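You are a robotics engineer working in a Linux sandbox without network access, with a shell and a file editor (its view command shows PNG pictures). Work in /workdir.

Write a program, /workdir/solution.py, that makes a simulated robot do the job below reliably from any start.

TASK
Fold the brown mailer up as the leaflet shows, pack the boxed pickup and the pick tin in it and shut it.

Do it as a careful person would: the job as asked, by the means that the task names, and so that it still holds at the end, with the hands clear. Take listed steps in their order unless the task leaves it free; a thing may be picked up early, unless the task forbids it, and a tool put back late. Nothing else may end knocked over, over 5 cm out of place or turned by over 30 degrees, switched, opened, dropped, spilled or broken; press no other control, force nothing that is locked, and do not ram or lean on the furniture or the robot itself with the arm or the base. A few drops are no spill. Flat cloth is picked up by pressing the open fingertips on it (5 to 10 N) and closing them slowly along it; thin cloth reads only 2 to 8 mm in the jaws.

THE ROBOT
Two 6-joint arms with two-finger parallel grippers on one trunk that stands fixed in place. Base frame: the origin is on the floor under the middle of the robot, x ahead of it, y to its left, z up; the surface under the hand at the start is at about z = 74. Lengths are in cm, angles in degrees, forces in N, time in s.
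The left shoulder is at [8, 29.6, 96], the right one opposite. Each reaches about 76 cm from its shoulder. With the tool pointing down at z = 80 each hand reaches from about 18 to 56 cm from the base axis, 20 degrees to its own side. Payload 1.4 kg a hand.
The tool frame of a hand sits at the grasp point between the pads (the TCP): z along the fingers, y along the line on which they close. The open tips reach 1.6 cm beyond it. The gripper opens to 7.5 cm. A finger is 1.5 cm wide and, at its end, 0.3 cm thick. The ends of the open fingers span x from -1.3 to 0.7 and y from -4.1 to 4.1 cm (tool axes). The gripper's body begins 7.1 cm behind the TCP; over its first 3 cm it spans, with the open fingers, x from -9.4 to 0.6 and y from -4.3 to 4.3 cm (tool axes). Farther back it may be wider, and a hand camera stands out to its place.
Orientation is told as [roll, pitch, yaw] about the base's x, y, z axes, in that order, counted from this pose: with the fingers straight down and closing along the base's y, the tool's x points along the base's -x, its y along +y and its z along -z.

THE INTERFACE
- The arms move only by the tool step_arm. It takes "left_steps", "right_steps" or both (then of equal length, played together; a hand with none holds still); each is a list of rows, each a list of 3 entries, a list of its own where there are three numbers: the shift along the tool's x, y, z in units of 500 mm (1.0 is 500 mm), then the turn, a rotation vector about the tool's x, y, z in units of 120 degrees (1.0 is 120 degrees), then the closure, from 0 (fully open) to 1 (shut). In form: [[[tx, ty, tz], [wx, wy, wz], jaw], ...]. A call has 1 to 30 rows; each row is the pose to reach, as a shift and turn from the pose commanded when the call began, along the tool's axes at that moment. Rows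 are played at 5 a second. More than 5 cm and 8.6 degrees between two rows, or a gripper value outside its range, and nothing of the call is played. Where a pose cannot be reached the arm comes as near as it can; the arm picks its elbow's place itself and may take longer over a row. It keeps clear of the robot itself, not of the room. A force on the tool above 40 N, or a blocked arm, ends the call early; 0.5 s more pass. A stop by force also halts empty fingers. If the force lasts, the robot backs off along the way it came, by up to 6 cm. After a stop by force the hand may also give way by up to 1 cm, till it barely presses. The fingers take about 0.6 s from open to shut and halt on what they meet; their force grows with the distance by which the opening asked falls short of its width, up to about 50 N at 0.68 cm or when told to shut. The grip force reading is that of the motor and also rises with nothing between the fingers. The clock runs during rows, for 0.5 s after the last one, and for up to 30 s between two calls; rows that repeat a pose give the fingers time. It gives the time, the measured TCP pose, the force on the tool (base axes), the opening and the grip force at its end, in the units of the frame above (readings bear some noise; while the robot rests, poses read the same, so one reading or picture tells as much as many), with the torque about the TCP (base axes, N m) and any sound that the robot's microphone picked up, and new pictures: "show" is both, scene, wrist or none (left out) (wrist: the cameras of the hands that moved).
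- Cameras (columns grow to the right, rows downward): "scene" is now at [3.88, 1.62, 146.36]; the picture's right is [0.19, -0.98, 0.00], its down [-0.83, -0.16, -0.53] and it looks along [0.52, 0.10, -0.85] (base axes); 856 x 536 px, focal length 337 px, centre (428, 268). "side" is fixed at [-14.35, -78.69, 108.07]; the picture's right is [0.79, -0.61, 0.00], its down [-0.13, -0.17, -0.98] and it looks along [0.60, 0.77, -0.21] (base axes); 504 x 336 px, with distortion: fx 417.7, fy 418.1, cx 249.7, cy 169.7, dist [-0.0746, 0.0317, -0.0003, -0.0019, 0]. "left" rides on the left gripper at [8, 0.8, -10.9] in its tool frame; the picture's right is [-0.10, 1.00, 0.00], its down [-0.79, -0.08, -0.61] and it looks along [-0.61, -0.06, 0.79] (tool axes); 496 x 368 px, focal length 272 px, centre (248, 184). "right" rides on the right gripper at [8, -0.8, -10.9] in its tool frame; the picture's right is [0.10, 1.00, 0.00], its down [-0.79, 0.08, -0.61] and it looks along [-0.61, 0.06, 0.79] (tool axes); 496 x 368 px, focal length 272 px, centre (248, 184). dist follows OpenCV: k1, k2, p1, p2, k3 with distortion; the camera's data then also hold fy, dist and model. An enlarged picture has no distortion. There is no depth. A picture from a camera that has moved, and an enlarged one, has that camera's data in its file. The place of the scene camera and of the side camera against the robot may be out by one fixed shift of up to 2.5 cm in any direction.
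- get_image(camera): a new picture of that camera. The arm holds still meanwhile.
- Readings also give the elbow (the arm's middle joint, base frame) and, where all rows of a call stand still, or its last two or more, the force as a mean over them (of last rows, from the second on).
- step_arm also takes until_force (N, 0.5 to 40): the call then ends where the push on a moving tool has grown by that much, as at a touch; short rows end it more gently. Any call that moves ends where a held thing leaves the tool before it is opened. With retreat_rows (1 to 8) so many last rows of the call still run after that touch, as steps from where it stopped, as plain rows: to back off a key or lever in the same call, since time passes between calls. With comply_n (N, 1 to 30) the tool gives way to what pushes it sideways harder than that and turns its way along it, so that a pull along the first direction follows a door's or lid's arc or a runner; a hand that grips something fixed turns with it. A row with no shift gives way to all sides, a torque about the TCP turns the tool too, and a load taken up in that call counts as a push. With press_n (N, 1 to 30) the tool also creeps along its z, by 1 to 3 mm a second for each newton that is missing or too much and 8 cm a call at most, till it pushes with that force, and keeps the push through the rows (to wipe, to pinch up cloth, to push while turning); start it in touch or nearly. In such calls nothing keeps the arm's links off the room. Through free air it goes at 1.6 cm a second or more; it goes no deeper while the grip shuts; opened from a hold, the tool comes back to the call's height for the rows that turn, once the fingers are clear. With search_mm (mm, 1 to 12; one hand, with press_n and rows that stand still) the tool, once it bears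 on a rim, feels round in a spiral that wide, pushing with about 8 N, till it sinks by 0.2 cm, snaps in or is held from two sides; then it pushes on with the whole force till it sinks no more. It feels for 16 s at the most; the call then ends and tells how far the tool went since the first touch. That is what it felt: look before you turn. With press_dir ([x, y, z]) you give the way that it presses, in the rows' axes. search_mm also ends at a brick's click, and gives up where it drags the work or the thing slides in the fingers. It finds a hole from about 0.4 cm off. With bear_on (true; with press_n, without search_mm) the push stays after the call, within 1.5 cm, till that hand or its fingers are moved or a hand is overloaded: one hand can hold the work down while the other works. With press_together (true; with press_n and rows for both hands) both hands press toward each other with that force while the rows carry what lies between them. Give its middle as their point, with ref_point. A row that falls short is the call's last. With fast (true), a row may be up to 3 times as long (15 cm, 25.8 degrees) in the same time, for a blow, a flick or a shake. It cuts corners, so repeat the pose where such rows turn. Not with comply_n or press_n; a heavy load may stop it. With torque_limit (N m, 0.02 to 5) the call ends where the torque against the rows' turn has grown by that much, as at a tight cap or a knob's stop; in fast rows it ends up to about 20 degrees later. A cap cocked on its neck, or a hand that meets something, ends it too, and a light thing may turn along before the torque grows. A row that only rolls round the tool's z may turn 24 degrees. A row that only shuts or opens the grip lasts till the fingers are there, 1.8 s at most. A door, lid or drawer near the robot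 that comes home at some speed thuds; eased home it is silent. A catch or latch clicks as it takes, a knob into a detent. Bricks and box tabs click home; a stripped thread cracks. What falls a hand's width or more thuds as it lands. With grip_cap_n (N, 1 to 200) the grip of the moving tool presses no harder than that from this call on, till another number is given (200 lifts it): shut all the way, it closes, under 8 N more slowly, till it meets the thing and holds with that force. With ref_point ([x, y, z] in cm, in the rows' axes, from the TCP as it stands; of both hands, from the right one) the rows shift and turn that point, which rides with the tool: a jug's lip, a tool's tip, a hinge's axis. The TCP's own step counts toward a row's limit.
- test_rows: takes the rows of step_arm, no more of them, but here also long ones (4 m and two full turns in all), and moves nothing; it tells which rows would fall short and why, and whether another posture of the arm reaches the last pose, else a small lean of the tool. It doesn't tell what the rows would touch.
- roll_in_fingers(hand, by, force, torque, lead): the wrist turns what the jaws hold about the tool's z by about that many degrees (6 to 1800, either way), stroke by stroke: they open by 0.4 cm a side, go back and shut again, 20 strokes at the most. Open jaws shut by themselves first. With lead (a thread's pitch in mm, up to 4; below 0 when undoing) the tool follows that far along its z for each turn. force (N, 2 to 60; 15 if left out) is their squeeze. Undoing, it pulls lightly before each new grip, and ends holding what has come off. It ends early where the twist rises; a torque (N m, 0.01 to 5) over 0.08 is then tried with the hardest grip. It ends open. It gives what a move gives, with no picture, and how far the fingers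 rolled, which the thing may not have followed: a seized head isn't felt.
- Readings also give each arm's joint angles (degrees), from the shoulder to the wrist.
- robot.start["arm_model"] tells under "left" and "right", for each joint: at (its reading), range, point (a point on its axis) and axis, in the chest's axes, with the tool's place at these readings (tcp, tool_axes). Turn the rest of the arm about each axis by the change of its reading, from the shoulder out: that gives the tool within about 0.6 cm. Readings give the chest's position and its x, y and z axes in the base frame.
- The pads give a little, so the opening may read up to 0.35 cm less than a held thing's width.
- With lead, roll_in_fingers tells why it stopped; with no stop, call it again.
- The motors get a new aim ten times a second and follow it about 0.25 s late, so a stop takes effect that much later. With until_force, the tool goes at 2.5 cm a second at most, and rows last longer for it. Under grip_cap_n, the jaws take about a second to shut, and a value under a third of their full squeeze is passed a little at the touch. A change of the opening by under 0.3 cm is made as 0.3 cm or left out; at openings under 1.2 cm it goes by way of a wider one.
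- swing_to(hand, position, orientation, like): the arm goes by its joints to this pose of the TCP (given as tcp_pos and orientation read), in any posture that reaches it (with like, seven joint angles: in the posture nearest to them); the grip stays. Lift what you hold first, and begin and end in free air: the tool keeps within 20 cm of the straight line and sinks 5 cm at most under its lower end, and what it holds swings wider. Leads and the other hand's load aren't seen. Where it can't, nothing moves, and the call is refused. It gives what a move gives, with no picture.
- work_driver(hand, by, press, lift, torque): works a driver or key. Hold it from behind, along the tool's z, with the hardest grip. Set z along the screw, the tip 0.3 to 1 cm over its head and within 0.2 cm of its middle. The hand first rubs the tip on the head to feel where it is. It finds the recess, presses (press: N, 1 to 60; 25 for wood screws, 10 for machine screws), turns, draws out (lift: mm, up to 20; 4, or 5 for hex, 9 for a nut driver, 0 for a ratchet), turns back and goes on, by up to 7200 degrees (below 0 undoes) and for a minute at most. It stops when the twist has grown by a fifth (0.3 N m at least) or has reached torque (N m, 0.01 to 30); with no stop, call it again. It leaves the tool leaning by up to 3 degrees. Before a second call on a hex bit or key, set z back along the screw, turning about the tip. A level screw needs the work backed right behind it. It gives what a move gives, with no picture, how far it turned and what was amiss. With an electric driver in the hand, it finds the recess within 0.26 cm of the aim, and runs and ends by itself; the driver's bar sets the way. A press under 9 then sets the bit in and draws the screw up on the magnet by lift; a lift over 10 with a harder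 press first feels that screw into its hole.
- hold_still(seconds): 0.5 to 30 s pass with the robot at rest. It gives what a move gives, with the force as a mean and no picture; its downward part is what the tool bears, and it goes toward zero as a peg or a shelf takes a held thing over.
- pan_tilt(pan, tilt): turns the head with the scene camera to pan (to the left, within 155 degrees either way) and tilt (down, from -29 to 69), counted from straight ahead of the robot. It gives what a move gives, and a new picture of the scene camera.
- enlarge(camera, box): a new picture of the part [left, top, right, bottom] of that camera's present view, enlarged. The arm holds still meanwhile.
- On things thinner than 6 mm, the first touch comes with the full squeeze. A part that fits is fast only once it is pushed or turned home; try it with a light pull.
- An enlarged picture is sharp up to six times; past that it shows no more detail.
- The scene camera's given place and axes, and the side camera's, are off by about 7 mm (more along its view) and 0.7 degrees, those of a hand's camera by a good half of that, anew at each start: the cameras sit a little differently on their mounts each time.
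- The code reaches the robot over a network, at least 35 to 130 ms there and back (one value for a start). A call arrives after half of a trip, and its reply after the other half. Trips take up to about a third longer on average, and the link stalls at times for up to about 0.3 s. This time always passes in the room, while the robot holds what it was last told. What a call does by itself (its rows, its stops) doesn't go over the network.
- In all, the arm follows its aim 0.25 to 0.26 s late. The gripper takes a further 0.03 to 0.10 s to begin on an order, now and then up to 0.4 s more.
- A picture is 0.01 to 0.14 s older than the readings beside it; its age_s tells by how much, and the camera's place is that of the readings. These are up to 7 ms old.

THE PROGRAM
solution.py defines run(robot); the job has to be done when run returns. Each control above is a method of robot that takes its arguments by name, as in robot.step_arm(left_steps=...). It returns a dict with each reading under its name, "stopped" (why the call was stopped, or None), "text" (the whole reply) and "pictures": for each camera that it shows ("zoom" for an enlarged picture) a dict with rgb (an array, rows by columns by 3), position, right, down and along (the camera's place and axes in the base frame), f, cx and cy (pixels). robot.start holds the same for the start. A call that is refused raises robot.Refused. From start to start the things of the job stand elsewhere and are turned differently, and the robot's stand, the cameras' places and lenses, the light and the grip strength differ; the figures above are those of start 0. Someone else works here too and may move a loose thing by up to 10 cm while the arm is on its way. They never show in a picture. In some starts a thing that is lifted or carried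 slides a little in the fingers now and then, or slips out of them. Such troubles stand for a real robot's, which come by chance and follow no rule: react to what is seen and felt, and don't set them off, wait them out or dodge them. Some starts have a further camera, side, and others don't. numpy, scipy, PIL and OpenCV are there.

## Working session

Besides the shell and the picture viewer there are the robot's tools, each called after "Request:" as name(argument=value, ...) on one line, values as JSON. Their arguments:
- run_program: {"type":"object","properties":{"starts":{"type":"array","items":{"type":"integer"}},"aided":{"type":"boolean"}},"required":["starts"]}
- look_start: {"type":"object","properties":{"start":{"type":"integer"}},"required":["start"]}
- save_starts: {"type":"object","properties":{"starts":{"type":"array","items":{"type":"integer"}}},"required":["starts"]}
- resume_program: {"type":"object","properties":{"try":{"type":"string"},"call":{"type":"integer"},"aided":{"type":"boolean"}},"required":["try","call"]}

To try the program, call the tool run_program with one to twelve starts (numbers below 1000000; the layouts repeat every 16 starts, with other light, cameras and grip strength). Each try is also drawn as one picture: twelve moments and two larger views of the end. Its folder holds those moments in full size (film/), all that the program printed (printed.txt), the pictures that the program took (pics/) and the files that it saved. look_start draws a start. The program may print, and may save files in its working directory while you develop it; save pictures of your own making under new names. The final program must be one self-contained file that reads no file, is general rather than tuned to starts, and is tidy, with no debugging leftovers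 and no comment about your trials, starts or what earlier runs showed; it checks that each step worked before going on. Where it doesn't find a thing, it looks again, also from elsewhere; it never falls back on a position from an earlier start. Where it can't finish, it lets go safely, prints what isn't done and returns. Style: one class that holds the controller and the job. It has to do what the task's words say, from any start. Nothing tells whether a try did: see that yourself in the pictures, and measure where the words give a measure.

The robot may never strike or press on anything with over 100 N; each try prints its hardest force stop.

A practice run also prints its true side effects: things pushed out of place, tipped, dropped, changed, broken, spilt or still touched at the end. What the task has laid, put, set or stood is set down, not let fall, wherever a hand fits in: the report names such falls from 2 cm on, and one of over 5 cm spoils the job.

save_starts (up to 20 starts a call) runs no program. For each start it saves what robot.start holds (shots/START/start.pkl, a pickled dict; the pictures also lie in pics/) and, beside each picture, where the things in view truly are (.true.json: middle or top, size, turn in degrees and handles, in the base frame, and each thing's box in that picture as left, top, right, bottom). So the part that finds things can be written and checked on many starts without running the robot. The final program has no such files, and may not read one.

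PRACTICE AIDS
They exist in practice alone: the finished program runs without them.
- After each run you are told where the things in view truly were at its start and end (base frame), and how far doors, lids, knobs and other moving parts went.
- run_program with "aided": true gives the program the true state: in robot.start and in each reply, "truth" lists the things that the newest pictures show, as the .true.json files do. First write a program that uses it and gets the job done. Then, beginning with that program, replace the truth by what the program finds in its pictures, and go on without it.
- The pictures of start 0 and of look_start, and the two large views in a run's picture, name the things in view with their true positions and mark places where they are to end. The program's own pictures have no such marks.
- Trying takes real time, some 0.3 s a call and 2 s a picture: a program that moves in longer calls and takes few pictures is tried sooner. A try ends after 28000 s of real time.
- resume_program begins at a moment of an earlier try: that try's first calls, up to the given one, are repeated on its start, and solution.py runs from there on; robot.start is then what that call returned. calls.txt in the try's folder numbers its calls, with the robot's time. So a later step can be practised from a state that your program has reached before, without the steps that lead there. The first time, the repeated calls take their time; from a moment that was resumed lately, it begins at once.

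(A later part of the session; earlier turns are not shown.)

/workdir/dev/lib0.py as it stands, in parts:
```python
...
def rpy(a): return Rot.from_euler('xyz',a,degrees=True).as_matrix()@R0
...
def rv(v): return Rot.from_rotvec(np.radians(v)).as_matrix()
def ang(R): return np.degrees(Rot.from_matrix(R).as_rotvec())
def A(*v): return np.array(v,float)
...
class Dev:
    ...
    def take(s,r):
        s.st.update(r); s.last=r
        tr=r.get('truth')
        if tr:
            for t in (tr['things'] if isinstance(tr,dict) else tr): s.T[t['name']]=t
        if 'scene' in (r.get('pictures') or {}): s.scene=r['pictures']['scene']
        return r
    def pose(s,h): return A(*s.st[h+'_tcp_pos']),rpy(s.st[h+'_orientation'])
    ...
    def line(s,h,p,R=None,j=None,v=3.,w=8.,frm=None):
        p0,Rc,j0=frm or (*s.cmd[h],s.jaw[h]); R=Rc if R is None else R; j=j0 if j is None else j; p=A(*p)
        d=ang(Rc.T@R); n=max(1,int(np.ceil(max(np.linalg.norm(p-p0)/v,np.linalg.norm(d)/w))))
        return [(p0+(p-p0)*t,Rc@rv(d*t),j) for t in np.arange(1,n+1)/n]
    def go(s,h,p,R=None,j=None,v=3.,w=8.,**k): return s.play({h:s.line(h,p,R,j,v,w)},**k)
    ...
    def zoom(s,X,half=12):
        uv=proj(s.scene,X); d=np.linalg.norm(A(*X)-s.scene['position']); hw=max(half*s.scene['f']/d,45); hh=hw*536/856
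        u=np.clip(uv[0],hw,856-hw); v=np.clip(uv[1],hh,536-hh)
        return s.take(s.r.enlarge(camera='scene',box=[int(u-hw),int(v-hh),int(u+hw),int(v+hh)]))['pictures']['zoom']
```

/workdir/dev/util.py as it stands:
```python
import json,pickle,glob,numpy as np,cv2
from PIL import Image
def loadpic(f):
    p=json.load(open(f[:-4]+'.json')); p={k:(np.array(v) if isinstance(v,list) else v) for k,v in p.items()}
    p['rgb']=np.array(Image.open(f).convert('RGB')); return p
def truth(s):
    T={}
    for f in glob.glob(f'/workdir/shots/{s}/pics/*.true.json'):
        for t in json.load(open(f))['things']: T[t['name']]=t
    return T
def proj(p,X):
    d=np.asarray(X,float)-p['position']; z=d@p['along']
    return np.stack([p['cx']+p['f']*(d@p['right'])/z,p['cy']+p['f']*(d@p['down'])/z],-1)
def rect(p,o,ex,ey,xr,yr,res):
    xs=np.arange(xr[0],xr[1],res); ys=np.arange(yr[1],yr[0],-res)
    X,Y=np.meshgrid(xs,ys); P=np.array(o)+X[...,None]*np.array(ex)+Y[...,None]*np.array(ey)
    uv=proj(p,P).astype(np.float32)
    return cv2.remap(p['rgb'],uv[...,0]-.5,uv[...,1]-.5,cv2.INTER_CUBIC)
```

```bash
cd /workdir; cat > dev/mont.py <<'E'
import sys,glob
from PIL import Image,ImageDraw
# mont.py run pattern [first last] cols width
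run=sorted(glob.glob(f'/workdir/runs/*{sys.argv[1]}*'))[-1] if sys.argv[1]!='L' else sorted(glob.glob('/workdir/runs/*'),key=lambda s:int(s.split('/')[-1].split('_')[0]))[-1]
fs=sorted(f for f in glob.glob(f'{run}/pics/*.png') if any(k in f.split('/')[-1] for k in sys.argv[2].split(',')))
sl=sys.argv[3] if len(sys.argv)>3 else ':'
fs=eval(f'fs[{sl}]') if ':' in sl else [fs[int(i)] for i in sl.split(',')]
cols=int(sys.argv[4]) if len(sys.argv)>4 else 3; w=int(sys.argv[5]) if len(sys.argv)>5 else 520
ims=[Image.open(f) for f in fs]; h=max(int(w*i.height/i.width) for i in ims)
W=Image.new('RGB',(cols*w,h*((len(fs)+cols-1)//cols)))
for i,(f,im) in enumerate(zip(fs,ims)):
    im=im.convert('RGB').resize((w,int(w*im.height/im.width)),Image.LANCZOS); ImageDraw.Draw(im).text((3,3),f.split('/')[-1][:-4],fill=(0,255,0)); W.paste(im,((i%cols)*w,(i//cols)*h))
W.save('/tmp/a.png'); print(run,len(fs))
E
cut -c1-260 runs/003_start14/printed.txt | grep -v "^\[{" | tail -n 52; python3 dev/mont.py 003 zoom,right 1: 3 600
```

```text
 right cmd [ 35. -10.  95.] err [-0.01  0.02  0.01] rot [ 0.3 -0.2  0.2] F [-3.1 -1.2 -0.6] w 7.5 q [30.9, 26.0, 0.0, 79.2, 74.4, 89.8, 30.7]
 right cmd [ 35. -10.  95.] err [-0.02  0.06  0.01] rot [ 0.4 -0.2  0.2] F [-3.1 -1.3 -0.8] w 7.5 q [30.9, 26.0, 0.0, 79.2, 74.4, 89.8, 30.7]
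 right cmd [ 35. -10.  95.] err [-0.02  0.06  0.01] rot [ 0.4 -0.2  0.2] F [-3.6 -2.4 -0.6] w 7.5 q [30.9, 26.0, 0.0, 79.2, 74.4, 89.8, 30.7]
 right cmd [ 35. -10.  95.] err [-0.02  0.06  0.01] rot [ 0.4 -0.2  0.2] F [-2.3 -1.2 -1.4] w 7.5 q [30.9, 26.0, 0.0, 79.2, 74.4, 89.8, 30.7]
clock: 5.6
left_tcp_pos: [29.97, 35.04, 94.93]
left_orientation: [0.1, 0.0, 0.2]
left_wrist_force: [1.0, -1.0, 0.5]
left_mean force: [1.18, -0.34, 0.34]
left_ft_torque: [0.03, 0.0, 0.01]
left_width: 7.5
left_gripper_force: 0.1
left_joint angles: [-10.1, 3.9, 0.0, 107.5, 68.5, 90.1, -9.9]
left_elbow: [9.7, 30.7, 122.3]
right_tcp_pos: [34.98, -9.94, 95.01]
right_orientation: [0.4, -0.2, 0.2]
right_wrist_force: [-2.3, -1.2, -1.4]
right_mean force: [-2.95, -1.68, -0.88]
right_ft_torque: [0.01, -0.03, 0.04]
right_width: 7.5
right_gripper_force: 0.0
right_joint angles: [30.9, 26.0, 0.0, 79.2, 74.4, 89.8, 30.7]
right_elbow: [17.6, -23.0, 119.69]
right joints allow a turn about the tool's z of: [90.0, -150.0]
chest position: [0.01, 0.0, 96.0]
chest axes: [[1.0, 0.0, 0.0], [0.0, 1.0, 0.0], [0.0, 0.0, 1.0]]
head pan, tilt: [-0.1, 62.0] ['stopped', 'text', 'clock', 'left_tcp_pos', 'left_orientation', 'left_wrist_force', 'left_mean force', 'left_ft_torque', 'left_width', 'left_gripper_force', 'left_joint angles', 'left_elbow', 'right_tcp_pos', 'right_orientation', 
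[1, 0, 0] right cmd [ 36. -10.  95.] err [-0.11  0.09  0.08] rot [ 0.4 -0.2 -0.2] F [-3.8 -1.8 -1. ] w 7.5 q [30.3, 28.0, 0.0, 76.3, 75.4, 89.8, 30.5]
[1, 0, 0] right cmd [ 37. -10.  95.] err [-0.06  0.   -0.06] rot [ 0.3 -0.1 -0.4] F [-3.9 -1.3 -1.6] w 7.5 q [29.4, 30.1, 0.0, 73.3, 76.3, 89.8, 29.8]
[-1, 0, 0] right cmd [ 36. -10.  95.] err [-0.06 -0.13 -0.15] rot [0.1 0.3 0.1] F [4.  1.3 0.5] w 7.5 q [30.0, 28.3, 0.0, 76.3, 75.5, 89.8, 29.9]
[-1, 0, 0] right cmd [ 35. -10.  95.] err [-0.05 -0.21 -0.21] rot [0.1 0.3 0.2] F [3.3 2.4 0.9] w 7.5 q [30.6, 26.2, 0.0, 79.5, 74.5, 89.8, 30.4]
[0, 0, -1] right cmd [ 35. -10.  94.] err [-0.05 -0.09 -0.06] rot [0.2 0.1 0.2] F [0.5 0.7 0.5] w 7.5 q [30.7, 26.3, 0.0, 81.4, 72.4, 89.8, 30.6]
[0, 0, -1] right cmd [ 35. -10.  93.] err [-0.06 -0.05  0.04] rot [0.2 0.1 0.2] F [2.7 1.7 1.3] w 7.5 q [30.8, 26.4, 0.0, 83.3, 70.2, 89.8, 30.6]
[0, 0, 1] right cmd [ 35. -10.  94.] err [-0.01 -0.05 -0.11] rot [0.2 0.1 0.2] F [ 2.9  1.5 -0.8] w 7.5 q [30.8, 26.4, 0.0, 81.3, 72.3, 89.8, 30.6]
[0, 0, 1] right cmd [ 35. -10.  95.] err [-0.13 -0.02 -0.19] rot [0.2 0.2 0.2] F [ 0.6 -0.6 -1.8] w 7.5 q [30.9, 26.2, 0.0, 79.6, 74.3, 89.8, 30.7]
[0, 1, 0] right cmd [35. -9. 95.] err [-0.04 -0.07  0.08] rot [ 0.4 -0.2  0.1] F [-3.8 -1.7 -1.1] w 7.5 q [32.0, 27.1, 0.0, 77.5, 75.0, 89.8, 31.9]
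[0, 1, 0] right cmd [35. -8. 95.] err [ 0.08 -0.03 -0.04] rot [ 0.4 -0.1  0.1] F [-3.1 -1.7 -1.4] w 7.5 q [33.2, 28.7, 0.0, 75.4, 75.5, 89.7, 33.1]
[0, -1, 0] right cmd [35. -9. 95.] err [-0.07  0.11 -0.21] rot [ 0.1  0.3 -0.3] F [4.2 2.7 1.5] w 7.5 q [32.2, 27.8, 0.0, 77.2, 75.2, 89.7, 32.5]
[0, -1, 0] right cmd [ 35. -10.  95.] err [-0.17  0.12 -0.26] rot [ 0.   0.4 -0.4] F [ 0.3  1.2 -0.2] w 7.5 q [31.1, 26.4, 0.0, 79.3, 74.5, 89.8, 31.5]
[0, 0, 0.2] right cmd [ 35.  -10.   95.2] err [-0.03  0.13 -0.21] rot [ 0.2  0.1 -0.4] F [-1.6 -0.6 -1.5] w 7.5 q [31.0, 26.4, 0.0, 78.8, 74.8, 89.8, 31.4]
[0, 0, 0.2] right cmd [ 35.  -10.   95.4] err [ 0.01  0.19 -0.16] rot [ 0.3 -0.  -0.4] F [-2.5 -1.8 -1.5] w 7.5 q [31.0, 26.4, 0.0, 78.2, 75.3, 89.8, 31.4]
[0, 0, 0.2] right cmd [ 35.  -10.   95.6] err [ 0.    0.17 -0.17] rot [ 0.2 -0.  -0.4] F [-1.1 -0.7 -0.7] w 7.5 q [31.0, 26.4, 0.0, 77.9, 75.6, 89.8, 31.4]
[0, 0, 0.2] right cmd [ 35.  -10.   95.8] err [-0.03  0.18 -0.15] rot [ 0.2  0.1 -0.3] F [-0.3 -1.  -0.8] w 7.5 q [31.1, 26.4, 0.0, 77.3, 76.2, 89.8, 31.4]
[0, 0, 0] right cmd [32.  0. 95.] err [-0.08  0.13  0.25] rot [0.4 0.  0.2] F [-4.4 -4.1 -1.5] w 7.5 q [44.7, 35.9, 0.0, 63.5, 80.3, 89.7, 44.5]
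[0, 0, 90] right cmd [32.  0. 95.] err [-0.1  -0.09 -0.19] rot [-0.1  0.2 -0.5] F [-1.8 -2.7 -1.8] w 7.5 q [52.9, 37.2, 0.0, 62.5, 80.6, 89.9, -36.6]
[0, 0, 90] right cmd [32.  0. 95.] err [-0.01  0.01 -0.01] rot [ 0.1 -0.  -0.2] F [ 0.9  1.2 -0.6] w 0.0 q [52.9, 37.2, 0.0, 62.1, 80.7, 89.9, -36.9]
[60, 0, 0] right cmd [32.  0. 95.] err [ 0.05 -0.06 -0.17] rot [-0.4 -0.2  0.2] F [ 3.1  0.4 -0.1] w 7.5 q [27.1, 12.9, 0.0, 120.9, 8.4, 39.8, 45.0]
[60, 0, 0] right cmd [32.  0. 95.] err [ 0.09 -0.07 -0.18] rot [-0.3 -0.2  0.1] F [ 3.5  1.3 -0.4] w 0.0 q [27.1, 12.8, 0.0, 121.1, 8.0, 39.8, 45.2]
[80, 0, 0] right cmd [32.  0. 95.] err [0.1  0.08 0.02] rot [-0.2 -0.2 -0.2] F [-0.3 -0.5  2.5] w 7.47 q [24.2, 20.0, 0.0, 135.7, -42.1, 26.4, 68.5]
 right cmd [32.  0. 90.] err [-0.02 -0.08 -0.11] rot [0.02 0.4  0.2 ] F [-1.  -1.6  1.9] w 7.47 q [70.8, 18.1, 0.0, 139.2, -38.4, 158.1, 27.1]
 right cmd [40.  0. 85.] err [0.15 0.   0.12] rot [-0.  -0.2 -0.2] F [-5.2 -4.1 -0.1] w 7.47 q [37.9, 55.0, 0.0, 53.3, 71.6, 90.2, 38.1]
 right cmd [40.  0. 85.] err [ 0.14 -0.02  0.03] rot [-0.1 -0.2 -0.1] F [2.6 2.8 0.9] w 0.0 q [38.0, 55.1, 0.0, 53.3, 71.5, 90.3, 38.1]
/workdir/runs/003_start14 9
```

View /tmp/a.png

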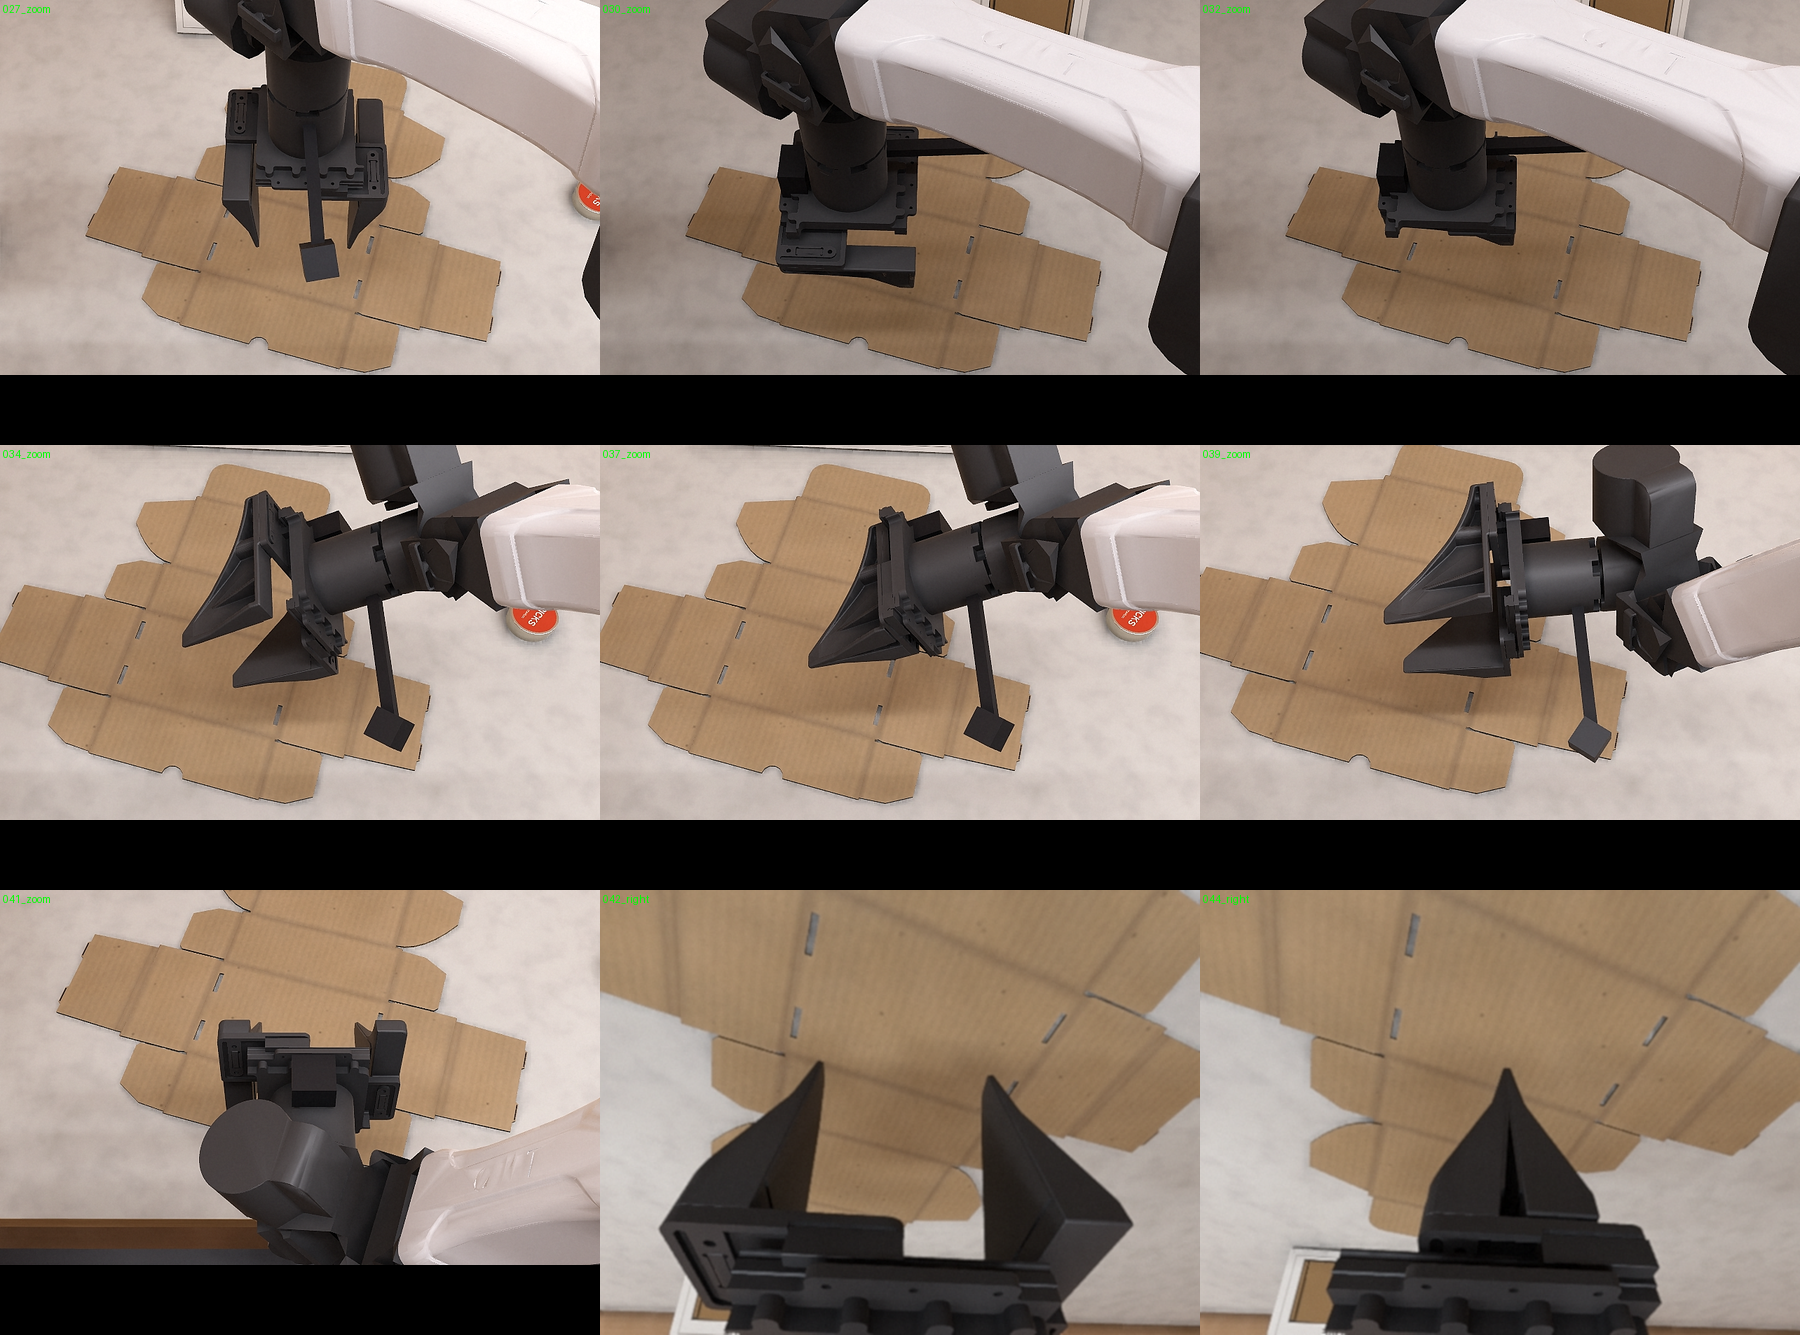

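```bash
cd /workdir; python3 - <<'E'
import sys; sys.path.insert(0,'/workdir/dev')
from util import *
exec(open('dev/lib0.py').read())
p=loadpic('runs/002_start4/pics/012_zoom.png')
a=np.radians(153); ex=A(np.cos(a),np.sin(a),0); ey=A(-np.sin(a),np.cos(a),0)
res=0.04
im=rect(p,[35.8,-19.8,74.25],ex,ey,(-26,14),(-15,32),res).copy()
for x in range(-26,14,2):
    u=int((x+26)/res); cv2.line(im,(u,0),(u,2000),(0,255,255) if x%10==0 else (0,130,130),1); cv2.putText(im,str(x),(u+2,12),0,.4,(0,0,255),1)
for y in range(-14,32,2):
    v=int((32-y)/res); cv2.line(im,(0,v),(2000,v),(0,255,255) if y%10==0 else (0,130,130),1); cv2.putText(im,str(y),(2,v-2),0,.4,(0,0,255),1)
Image.fromarray(im).save('/tmp/a.png')
p=loadpic('runs/003_start14/pics/039_zoom.png')
R=rpy([80,0,0]); o=A(32.1,.08,95.02)
ims=[]
for yy in (4.0,):
    im=rect(p,o+yy*R[:,1],R[:,0],-R[:,2],(-14,12),(-4,26),0.03).copy()
    for x in range(-14,12,2):
        u=int((x+14)/.03); cv2.line(im,(u,0),(u,2000),(0,130,130),1); cv2.putText(im,str(x),(u+2,12),0,.4,(0,0,255),1)
    for y in range(-4,26,2):
        v=int((26-y)/.03); cv2.line(im,(0,v),(2000,v),(0,130,130),1); cv2.putText(im,str(-y),(2,v-2),0,.4,(0,0,255),1)
    ims.append(im)
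Image.fromarray(np.hstack(ims)).save('/tmp/b.png')
E
```

```text
(no output)
```

View /tmp/a.png

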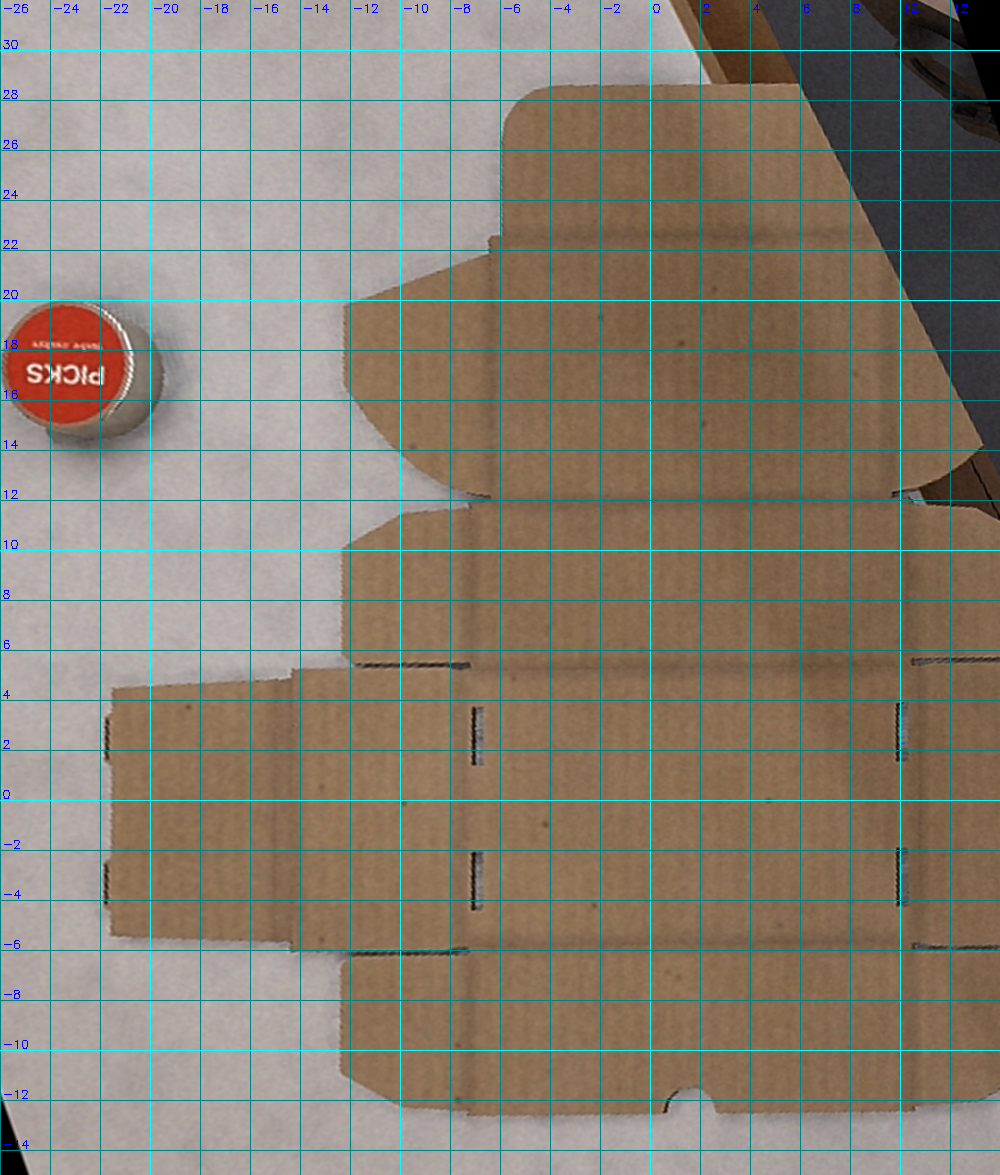

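View /tmp/b.png

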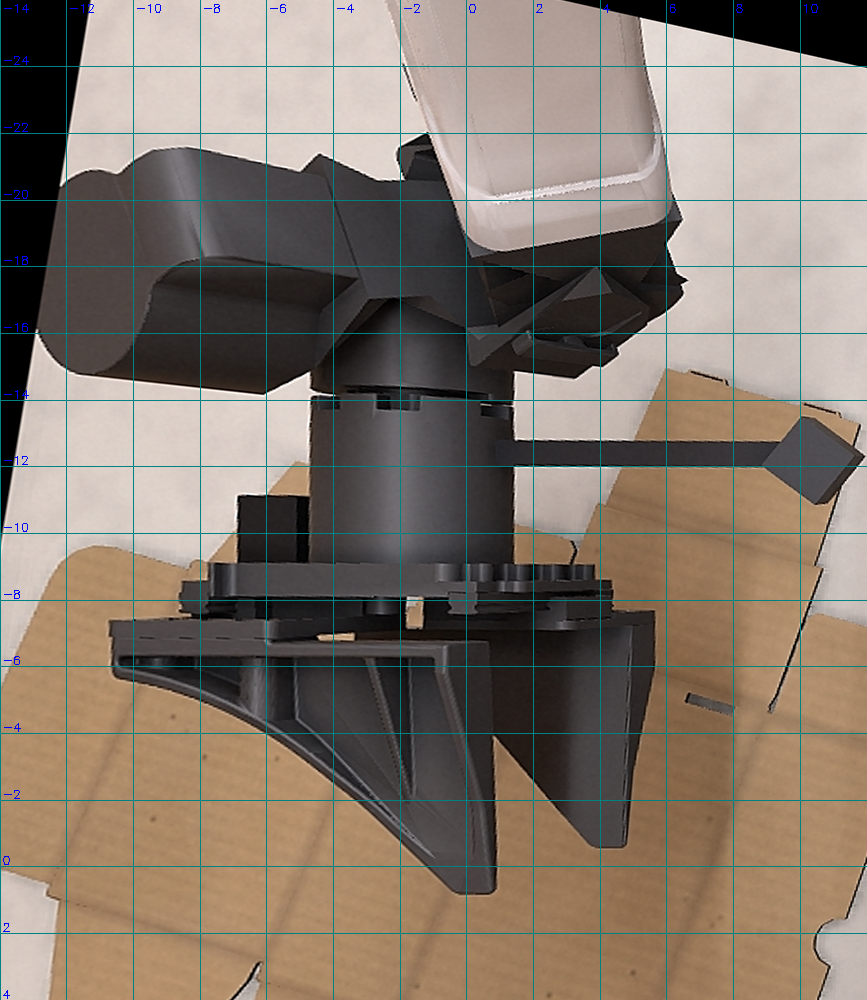

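```bash
cd /workdir; cat >> dev/lib0.py <<'E'
    def frame(s):
        m=s.T['brown mailer']; a=np.radians(m['yaw']); s.o=A(m['centre'][0],m['centre'][1],74.0); s.B=rv([0,0,m['yaw']])
    def W(s,*p): return s.o+s.B@A(*p)
    def tool(s,z,x):
        z=A(*z); z/=np.linalg.norm(z); x=A(*x); x=x-z*(x@z); x/=np.linalg.norm(x)
        return s.B@np.stack([x,np.cross(z,x),z],1)
    def tip(s,h,p,R,j=None,**k): return s.go(h,s.W(*p)-R@A(0.1,0,1.6),R,j,**k)
    def tips(s,h,L,**k):
        P=[]; f=None
        for p,R,j,v in L:
            P+=s.line(h,s.W(*p)-R@A(0.1,0,1.6),R,j,v,frm=f); f=P[-1]
        return P
    def where(s,h):
        p,R=s.pose(h); return s.B.T@(p+R@A(.1,0,1.6)-s.o)
    def angles(s,tag='',pic=True,at=(0,0,3),half=22):
        if pic: s.zoom(s.W(*at),half)
        m=s.T['brown mailer']
        print(tag,m['centre'],m['yaw'],m.get('tilt'),{''.join(w[0] for w in n.split()[2:]):t['now'] for n,t in s.T.items() if 'now' in t and abs(t['now'])>.5})
    def show(s,h,tag=''):
        p,R=s.pose(h); pc,Rc=s.cmd[h]
        print(tag,h,'tip',s.where(h),'err',s.B.T@(p-pc),'rot',ang(R@Rc.T),'F',s.B.T@A(*s.st[h+'_wrist_force']),'w',s.st[h+'_width'])
E
cat > dev/e2.py <<'E'
def run(robot):
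    d=Dev(robot); d.frame()
    d.take(robot.pan_tilt(pan=0,tilt=62))
    RL=d.tool([.6,0,-1],[0,-1,0]); RR=d.tool([0,.35,-1],[1,0,0])
    d.go('right',[30,-25,95],rpy([0,0,0]),1)
    d.tip('left',[-5,2,10],RL,1); d.tip('left',[-5,2,2],RL); d.show('left')
    for z in (1.5,1,.5,0,-.5,-1,-1.5):
        d.tip('left',[-5,2,z],RL,v=.5); d.show('left',z)
    d.tip('right',[4,-14.5,10],RR,1); d.tip('right',[4,-14.5,2],RR); d.show('right')
    for z in (1.5,1,.5,0,-.3):
        d.tip('right',[4,-14.5,z],RR,v=.5); d.show('right',z)
    d.angles('down')
    for y in (-13.5,-13,-12.5,-12,-11.5):
        d.tip('right',[4,y,-.3],RR,v=.3,show='wrist'); d.show('right',y)
    d.angles('edge')
    for a in (5,10,20,30,45,60,90):
        r=5.9 if a<25 else 5.5
        d.tip('right',[4,-5.63-r*np.cos(np.radians(a)),r*np.sin(np.radians(a))],RR,v=.3); d.show('right',a); d.angles(a)
    d.tip('right',[4,-12,6],RR,v=1); d.angles('released')
    robot.hold_still(seconds=5); d.angles('later')
E
cat dev/lib0.py dev/e2.py > solution.py
```

```text
(no output)
```

Request:
run_program(starts=[14], aided=true)

```text
start 14: the program ran to its end; ended at 44 s after 43 calls; force stops 0; side effects: spares box is still touched; picture: runs/004_start14/film.png
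truly, at the start (base frame, cm): brown mailer middle [41.6, 1.7, 74.1], turned -106.0 degrees; boxed pickup middle [41.5, 41.3, 75.3], turned 51.0 degrees; brown mailer inside top [42.0, 1.6, 74.3], turned -106.0 degrees; pick tin middle [48.2, -34.8, 74.8], turned 138.0 degrees; brown mailer right wall top middle [37.0, -14.2, 74.1], turned to 0.0 degrees (shut 90.0, open 0.0); brown mailer right inner wall middle [36.0, -17.8, 74.1], turned to 0.0 degrees (shut 90.0, open 0.0); brown mailer right outer wall middle [38.1, -10.6, 74.1], turned to -0.0 degrees (shut 90.0, open 0.0); brown mailer left front ear middle [36.2, 15.2, 74.1], turned to -0.0 degrees (shut 90.0, open 0.0); brown mailer right front ear middle [29.8, -6.9, 74.1], turned to -0.0 degrees (shut 90.0, open 0.0); brown mailer right back ear middle [47.0, -11.9, 74.1], turned to 0.0 degrees (shut 90.0, open 0.0); brown mailer left wall top middle [46.2, 17.6, 74.1], turned to 0.0 degrees (shut 90.0, open 0.0); brown mailer left outer wall middle [45.2, 14.0, 74.1], turned to -0.0 degrees (shut 90.0, open 0.0); brown mailer left inner wall middle [47.2, 21.2, 74.1], turned to 0.0 degrees (shut 90.0, open 0.0); brown mailer front wall middle [32.9, 4.2, 74.1], turned to 0.0 degrees (shut 90.0, open 0.0); brown mailer right lid wing middle [55.9, -13.7, 74.1], turned to 0.0 degrees (shut 90.0, open 0.0); brown mailer back wall middle [50.4, -0.8, 74.1], turned to -0.0 degrees (shut 90.0, open 0.0)
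truly, at the end (base frame, cm): brown mailer middle [41.5, 1.0, 74.1], turned -105.0 degrees; boxed pickup middle [41.5, 41.3, 75.3], turned 51.0 degrees; brown mailer inside top [41.9, 0.9, 74.3], turned -105.0 degrees; pick tin middle [48.2, -34.8, 74.8], turned 138.0 degrees; brown mailer left outer wall middle [44.9, 13.4, 74.2], turned to 0.0 degrees (shut 90.0, open 0.0); brown mailer front wall middle [32.8, 3.4, 74.2], turned to 0.2 degrees (shut 90.0, open 0.0); brown mailer left back ear middle [53.2, 9.7, 74.2], turned to 0.0 degrees (shut 90.0, open 0.0); brown mailer back wall middle [50.3, -1.4, 74.1], turned to 0.0 degrees (shut 90.0, open 0.0); brown mailer left wall top middle [45.9, 17.0, 74.2], turned to -0.0 degrees (shut 90.0, open 0.0); brown mailer right front ear middle [29.8, -7.7, 74.2], turned to 0.0 degrees (shut 90.0, open 0.0); brown mailer left front ear middle [35.9, 14.5, 74.2], turned to 0.0 degrees (shut 90.0, open 0.0); brown mailer left inner wall middle [46.9, 20.6, 74.2], turned to -0.0 degrees (shut 90.0, open 0.0); brown mailer left lid wing middle [61.7, 6.6, 74.2], turned to 0.0 degrees (shut 90.0, open 0.0); brown mailer lid middle [58.9, -3.8, 74.1], turned to -0.0 degrees (shut 90.0, open 0.0); brown mailer right outer wall middle [38.1, -11.3, 74.2], turned to -0.0 degrees (shut 90.0, open 0.0); brown mailer right back ear middle [47.1, -12.4, 74.2], turned to 0.0 degrees (shut 90.0, open 0.0)
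truly, parts that move: brown mailer right wall top turns from 90 (shut) to 0 (open) degrees: 0 at the start, 0 to 0 on the way, 0 at the end; brown mailer right inner wall turns from 90 (shut) to 0 (open) degrees: 0 at the start, 0 to 0 on the way, 0 at the end; brown mailer right outer wall turns from 90 (shut) to 0 (open) degrees: -0 at the start, -0 to -0 on the way, -0 at the end; brown mailer left front ear turns from 90 (shut) to 0 (open) degrees: -0 at the start, -0 to -0 on the way, 0 at the end; brown mailer right front ear turns from 90 (shut) to 0 (open) degrees: -0 at the start, -0 to -0 on the way, 0 at the end; brown mailer right back ear turns from 90 (shut) to 0 (open) degrees: 0 at the start, 0 to 0 on the way, 0 at the end; brown mailer left wall top turns from 90 (shut) to 0 (open) degrees: 0 at the start, 0 to 0 on the way, -0 at the end; brown mailer left outer wall turns from 90 (shut) to 0 (open) degrees: -0 at the start, -0 to -0 on the way, 0 at the end
[-4.6   1.87  0.34] err [ 0.33 -0.11  1.79] rot [-2.6   1.98  0.53] F [-7.05 -0.46 18.9 ] w 0.0
 right tip [  4.01 -14.65   2.03] err [ 0.01 -0.14  0.04] rot [ 0.42  0.39 -0.3 ] F [ 1.25 -0.37  0.9 ] w 0.0
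1.5 right tip [  4.02 -14.63   1.54] err [ 0.03 -0.12  0.04] rot [ 0.33  0.42 -0.2 ] F [ 1.63 -0.26  0.9 ] w 0.0
1 right tip [  3.95 -14.58   1.05] err [-0.04 -0.06  0.06] rot [ 0.42  0.39 -0.2 ] F [ 0.39 -1.35  1.3 ] w 0.0
0.5 right tip [  3.93 -14.69   0.52] err [-0.06 -0.17  0.02] rot [ 0.33  0.42 -0.1 ] F [-0.27  0.23  2.  ] w 0.0
0 right tip [  4.   -14.57   0.39] err [ 0.   -0.07  0.39] rot [ 0.02  0.09 -0.1 ] F [ 2.45 -2.    7.7 ] w 0.0
-0.3 right tip [  4.04 -14.56   0.34] err [ 0.03 -0.06  0.64] rot [-0.19  0.05  0.  ] F [ 2.23 -4.15 15.6 ] w 0.0
down [41.5, 1.2, 74.1] -106.0 0 {}
-13.5 right tip [  4.09 -14.43   0.31] err [ 0.09 -0.89  0.62] rot [ 0.29  1.36 -0.1 ] F [-4.17 -8.69 17.3 ] w 0.0
-13 right tip [  4.08 -14.37   0.28] err [ 0.07 -1.29  0.6 ] rot [ 0.59  2.73 -0.5 ] F [  0.3  -11.57  18.8 ] w 0.0
-12.5 right tip [  4.1  -14.33   0.28] err [ 0.09 -1.72  0.61] rot [ 0.9   3.79 -0.71] F [  1.01 -11.88  18.2 ] w 0.0
-12 right tip [  4.15 -14.25   0.21] err [ 0.14 -2.1   0.55] rot [ 1.27  5.04 -0.81] F [ -3.3  -14.99  23.8 ] w 0.0
-11.5 right tip [  4.17 -14.22   0.23] err [ 0.17 -2.56  0.58] rot [ 1.71  5.74 -1.1 ] F [ -2.57 -15.72  23.7 ] w 0.0
edge [41.5, 1.2, 74.1] -106.0 0 {}
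5 right tip [  4.19 -12.43   0.4 ] err [ 0.18 -0.86 -0.09] rot [ 0.64  2.2  -0.6 ] F [ 4.65 -3.14  3.  ] w 0.0
5 [41.5, 1.1, 74.1] -106.0 0 {}
10 right tip [  4.15 -12.35   0.57] err [ 0.15 -0.85 -0.43] rot [ 0.64  2.2  -0.4 ] F [-2.37 -2.24 -0.6 ] w 0.0
10 [41.5, 1.1, 74.1] -106.0 0 {}
20 right tip [  3.93 -11.48   1.69] err [-0.07 -0.29 -0.32] rot [ 0.48  0.58 -0.2 ] F [ 1.04 -0.01 -2.2 ] w 0.0
20 [41.5, 1.1, 74.1] -105.0 0 {}
30 right tip [  3.96 -10.72   2.4 ] err [-0.03 -0.31 -0.34] rot [ 0.45  0.48 -0.2 ] F [-0.84  0.38 -1.1 ] w 0.0
30 [41.5, 1.0, 74.1] -105.0 0 {}
45 right tip [ 3.95 -9.69  3.66] err [-0.05 -0.16 -0.23] rot [ 0.33  0.42 -0.2 ] F [-1.21  0.59 -1.3 ] w 0.0
45 [41.5, 1.0, 74.1] -105.0 0 {}
60 right tip [ 4.06 -8.45  4.56] err [ 0.07 -0.07 -0.2 ] rot [ 0.27  0.22 -0.2 ] F [-1.51 -1.27 -1.1 ] w 0.0
60 [41.5, 1.0, 74.1] -105.0 0 {}
90 right tip [ 4.1  -5.75  5.44] err [ 0.11 -0.12 -0.06] rot [ 0.29 -0.09 -0.2 ] F [ 0.92 -0.67 -0.4 ] w 0.0
90 [41.5, 1.0, 74.1] -105.0 0 {}
released [41.5, 1.0, 74.1] -105.0 0 {}
later [41.5, 1.0, 74.1] -105.0 0 {}
```

```bash
cd /workdir; head -8 runs/004_start14/printed.txt; python3 dev/mont.py 004 zoom,right 1,2,6,7,8,9 3 520
```

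```text
 left tip [-5.18  1.99  2.33] err [-0.18 -0.    0.33] rot [ 0.09  0.08 -0.  ] F [-0.2  -2.56  2.  ] w 0.0
1.5 left tip [-5.16  2.02  1.79] err [-0.15  0.02  0.29] rot [ 0.09  0.08 -0.  ] F [ 1.   -0.96  0.5 ] w 0.0
1 left tip [-5.11  2.01  1.18] err [-0.11  0.02  0.18] rot [ 0.09  0.08 -0.  ] F [-0.16 -0.88  1.6 ] w 0.0
0.5 left tip [-5.05  1.98  0.67] err [-0.05 -0.02  0.17] rot [ 0.12  0.17 -0.1 ] F [-0.53  3.28  1.6 ] w 0.0
0 left tip [-4.91  1.94  0.55] err [ 0.08 -0.05  0.54] rot [-0.31  0.5   0.  ] F [-1.29 -2.03  7.3 ] w 0.0
-0.5 left tip [-4.84  1.9   0.47] err [ 0.13 -0.08  0.95] rot [-1.19  1.07  0.21] F [-4.04 -3.34 12.  ] w 0.0
-1 left tip [-4.77  1.91  0.39] err [ 0.17 -0.07  1.36] rot [-1.88  1.57  0.42] F [-4.92  0.46 15.1 ] w 0.0
-1.5 left tip [-4.6   1.87  0.34] err [ 0.33 -0.11  1.79] rot [-2.6   1.98  0.53] F [-7.05 -0.46 18.9 ] w 0.0
/workdir/runs/004_start14 6
```

View /tmp/a.png

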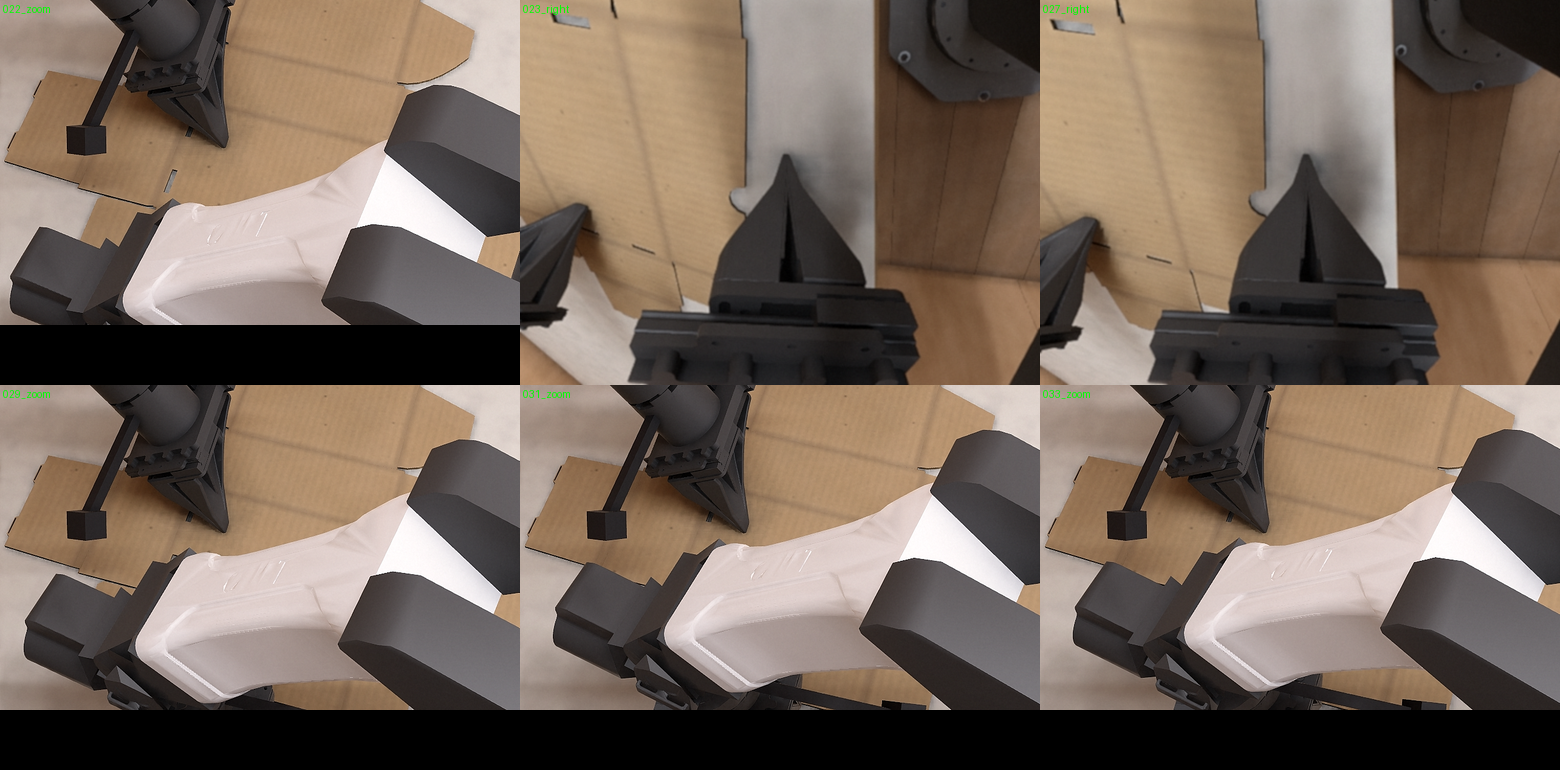

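```bash
cd /workdir; cat >> dev/lib0.py <<'E'
_log=open('log.txt','w'); _print=print
def print(*a): _print(*a,file=_log,flush=True)
E
cat > dev/e2.py <<'E'
def run(robot):
    d=Dev(robot); d.frame()
    d.take(robot.pan_tilt(pan=0,tilt=62))
    RL=d.tool([.6,0,-1],[0,-1,0]); RR=d.tool([0,.35,-1],[1,0,0])
    d.go('right',[30,-25,95],rpy([0,0,0]),1)
    d.tip('left',[-5,2,10],RL,1); d.tip('left',[-5,2,2],RL)
    d.tip('left',[-5,2,-.5],RL,v=.5); d.show('left')
    d.tip('right',[4,-13.5,10],RR,1); d.tip('right',[4,-13.5,2],RR)
    d.tip('right',[4,-13.5,.35],RR,v=.3); d.show('right')
    for y in (-13,-12.5,-12,-11.5,-11):
        d.tip('right',[4,y,.35],RR,v=.3,show='wrist'); d.show('right',y)
    for a in (5,10,20,30,45,60,90):
        r=5.4 if a<25 else 5.0
        d.tip('right',[4,-5.63-r*np.cos(np.radians(a)),.35+r*np.sin(np.radians(a))],RR,v=.3,show='wrist'); d.show('right',a); d.angles(a,False)
    d.tip('right',[4,-12,6],RR,v=1,show='wrist'); d.angles('released',False)
    robot.hold_still(seconds=5); d.angles('later')
E
cat dev/lib0.py dev/e2.py > solution.py
cat > dev/l <<'E'
#!/bin/bash
cd /workdir; d=$(ls -d runs/* | sort -t/ -k2 -n | tail -${1:-1}); for x in $d; do echo "== $x"; cat $x/log.txt $x/printed.txt 2>/dev/null | cut -c1-220; done
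E
chmod +x dev/l
```

```text
(no output)
```

Request:
run_program(starts=[14], aided=true)

```text
start 14: the program ran to its end; ended at 36 s after 23 calls; force stops 0; side effects: spares box is still touched; picture: runs/005_start14/film.png
truly, at the start (base frame, cm): brown mailer middle [41.6, 1.7, 74.1], turned -106.0 degrees; boxed pickup middle [41.5, 41.3, 75.3], turned 51.0 degrees; brown mailer inside top [42.0, 1.6, 74.3], turned -106.0 degrees; pick tin middle [48.2, -34.8, 74.8], turned 138.0 degrees; brown mailer right wall top middle [37.0, -14.2, 74.1], turned to 0.0 degrees (shut 90.0, open 0.0); brown mailer right inner wall middle [36.0, -17.8, 74.1], turned to 0.0 degrees (shut 90.0, open 0.0); brown mailer right outer wall middle [38.1, -10.6, 74.1], turned to -0.0 degrees (shut 90.0, open 0.0); brown mailer left front ear middle [36.2, 15.2, 74.1], turned to -0.0 degrees (shut 90.0, open 0.0); brown mailer right front ear middle [29.8, -6.9, 74.1], turned to -0.0 degrees (shut 90.0, open 0.0); brown mailer right back ear middle [47.0, -11.9, 74.1], turned to 0.0 degrees (shut 90.0, open 0.0); brown mailer left wall top middle [46.2, 17.6, 74.1], turned to 0.0 degrees (shut 90.0, open 0.0); brown mailer left outer wall middle [45.2, 14.0, 74.1], turned to -0.0 degrees (shut 90.0, open 0.0); brown mailer left inner wall middle [47.2, 21.2, 74.1], turned to 0.0 degrees (shut 90.0, open 0.0); brown mailer front wall middle [32.9, 4.2, 74.1], turned to 0.0 degrees (shut 90.0, open 0.0); brown mailer right lid wing middle [55.9, -13.7, 74.1], turned to 0.0 degrees (shut 90.0, open 0.0); brown mailer back wall middle [50.4, -0.8, 74.1], turned to -0.0 degrees (shut 90.0, open 0.0)
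truly, at the end (base frame, cm): brown mailer middle [42.0, 1.1, 74.1], turned -103.0 degrees; boxed pickup middle [41.5, 41.3, 75.3], turned 51.0 degrees; brown mailer inside top [42.4, 1.0, 74.3], turned -103.0 degrees; pick tin middle [48.2, -34.8, 74.8], turned 138.0 degrees; brown mailer left outer wall middle [44.9, 13.6, 74.2], turned to 0.0 degrees (shut 90.0, open 0.0); brown mailer front wall middle [33.2, 3.2, 74.1], turned to 0.0 degrees (shut 90.0, open 0.0); brown mailer left back ear middle [53.3, 10.3, 74.2], turned to 0.0 degrees (shut 90.0, open 0.0); brown mailer back wall middle [50.9, -0.9, 74.2], turned to 0.0 degrees (shut 90.0, open 0.0); brown mailer left wall top middle [45.7, 17.3, 74.2], turned to -0.0 degrees (shut 90.0, open 0.0); brown mailer right front ear middle [30.7, -8.1, 74.2], turned to 0.0 degrees (shut 90.0, open 0.0); brown mailer left front ear middle [35.9, 14.4, 74.2], turned to 0.0 degrees (shut 90.0, open 0.0); brown mailer left inner wall middle [46.6, 20.9, 74.2], turned to -0.0 degrees (shut 90.0, open 0.0); brown mailer left lid wing middle [62.0, 7.6, 74.2], turned to 0.0 degrees (shut 90.0, open 0.0); brown mailer lid middle [59.6, -2.9, 74.2], turned to -0.0 degrees (shut 90.0, open 0.0); brown mailer right outer wall middle [39.1, -11.3, 74.2], turned to 0.0 degrees (shut 90.0, open 0.0); brown mailer right back ear middle [48.2, -12.1, 74.2], turned to 0.0 degrees (shut 90.0, open 0.0)
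truly, parts that move: brown mailer right wall top turns from 90 (shut) to 0 (open) degrees: 0 at the start, 0 to 0 on the way, 0 at the end; brown mailer right inner wall turns from 90 (shut) to 0 (open) degrees: 0 at the start, 0 to 0 on the way, 0 at the end; brown mailer right outer wall turns from 90 (shut) to 0 (open) degrees: -0 at the start, -0 to -0 on the way, 0 at the end; brown mailer left front ear turns from 90 (shut) to 0 (open) degrees: -0 at the start, -0 to -0 on the way, 0 at the end; brown mailer right front ear turns from 90 (shut) to 0 (open) degrees: -0 at the start, -0 to -0 on the way, 0 at the end; brown mailer right back ear turns from 90 (shut) to 0 (open) degrees: 0 at the start, 0 to 0 on the way, 0 at the end; brown mailer left wall top turns from 90 (shut) to 0 (open) degrees: 0 at the start, 0 to 0 on the way, -0 at the end; brown mailer left outer wall turns from 90 (shut) to 0 (open) degrees: -0 at the start, -0 to -0 on the way, 0 at the end
```

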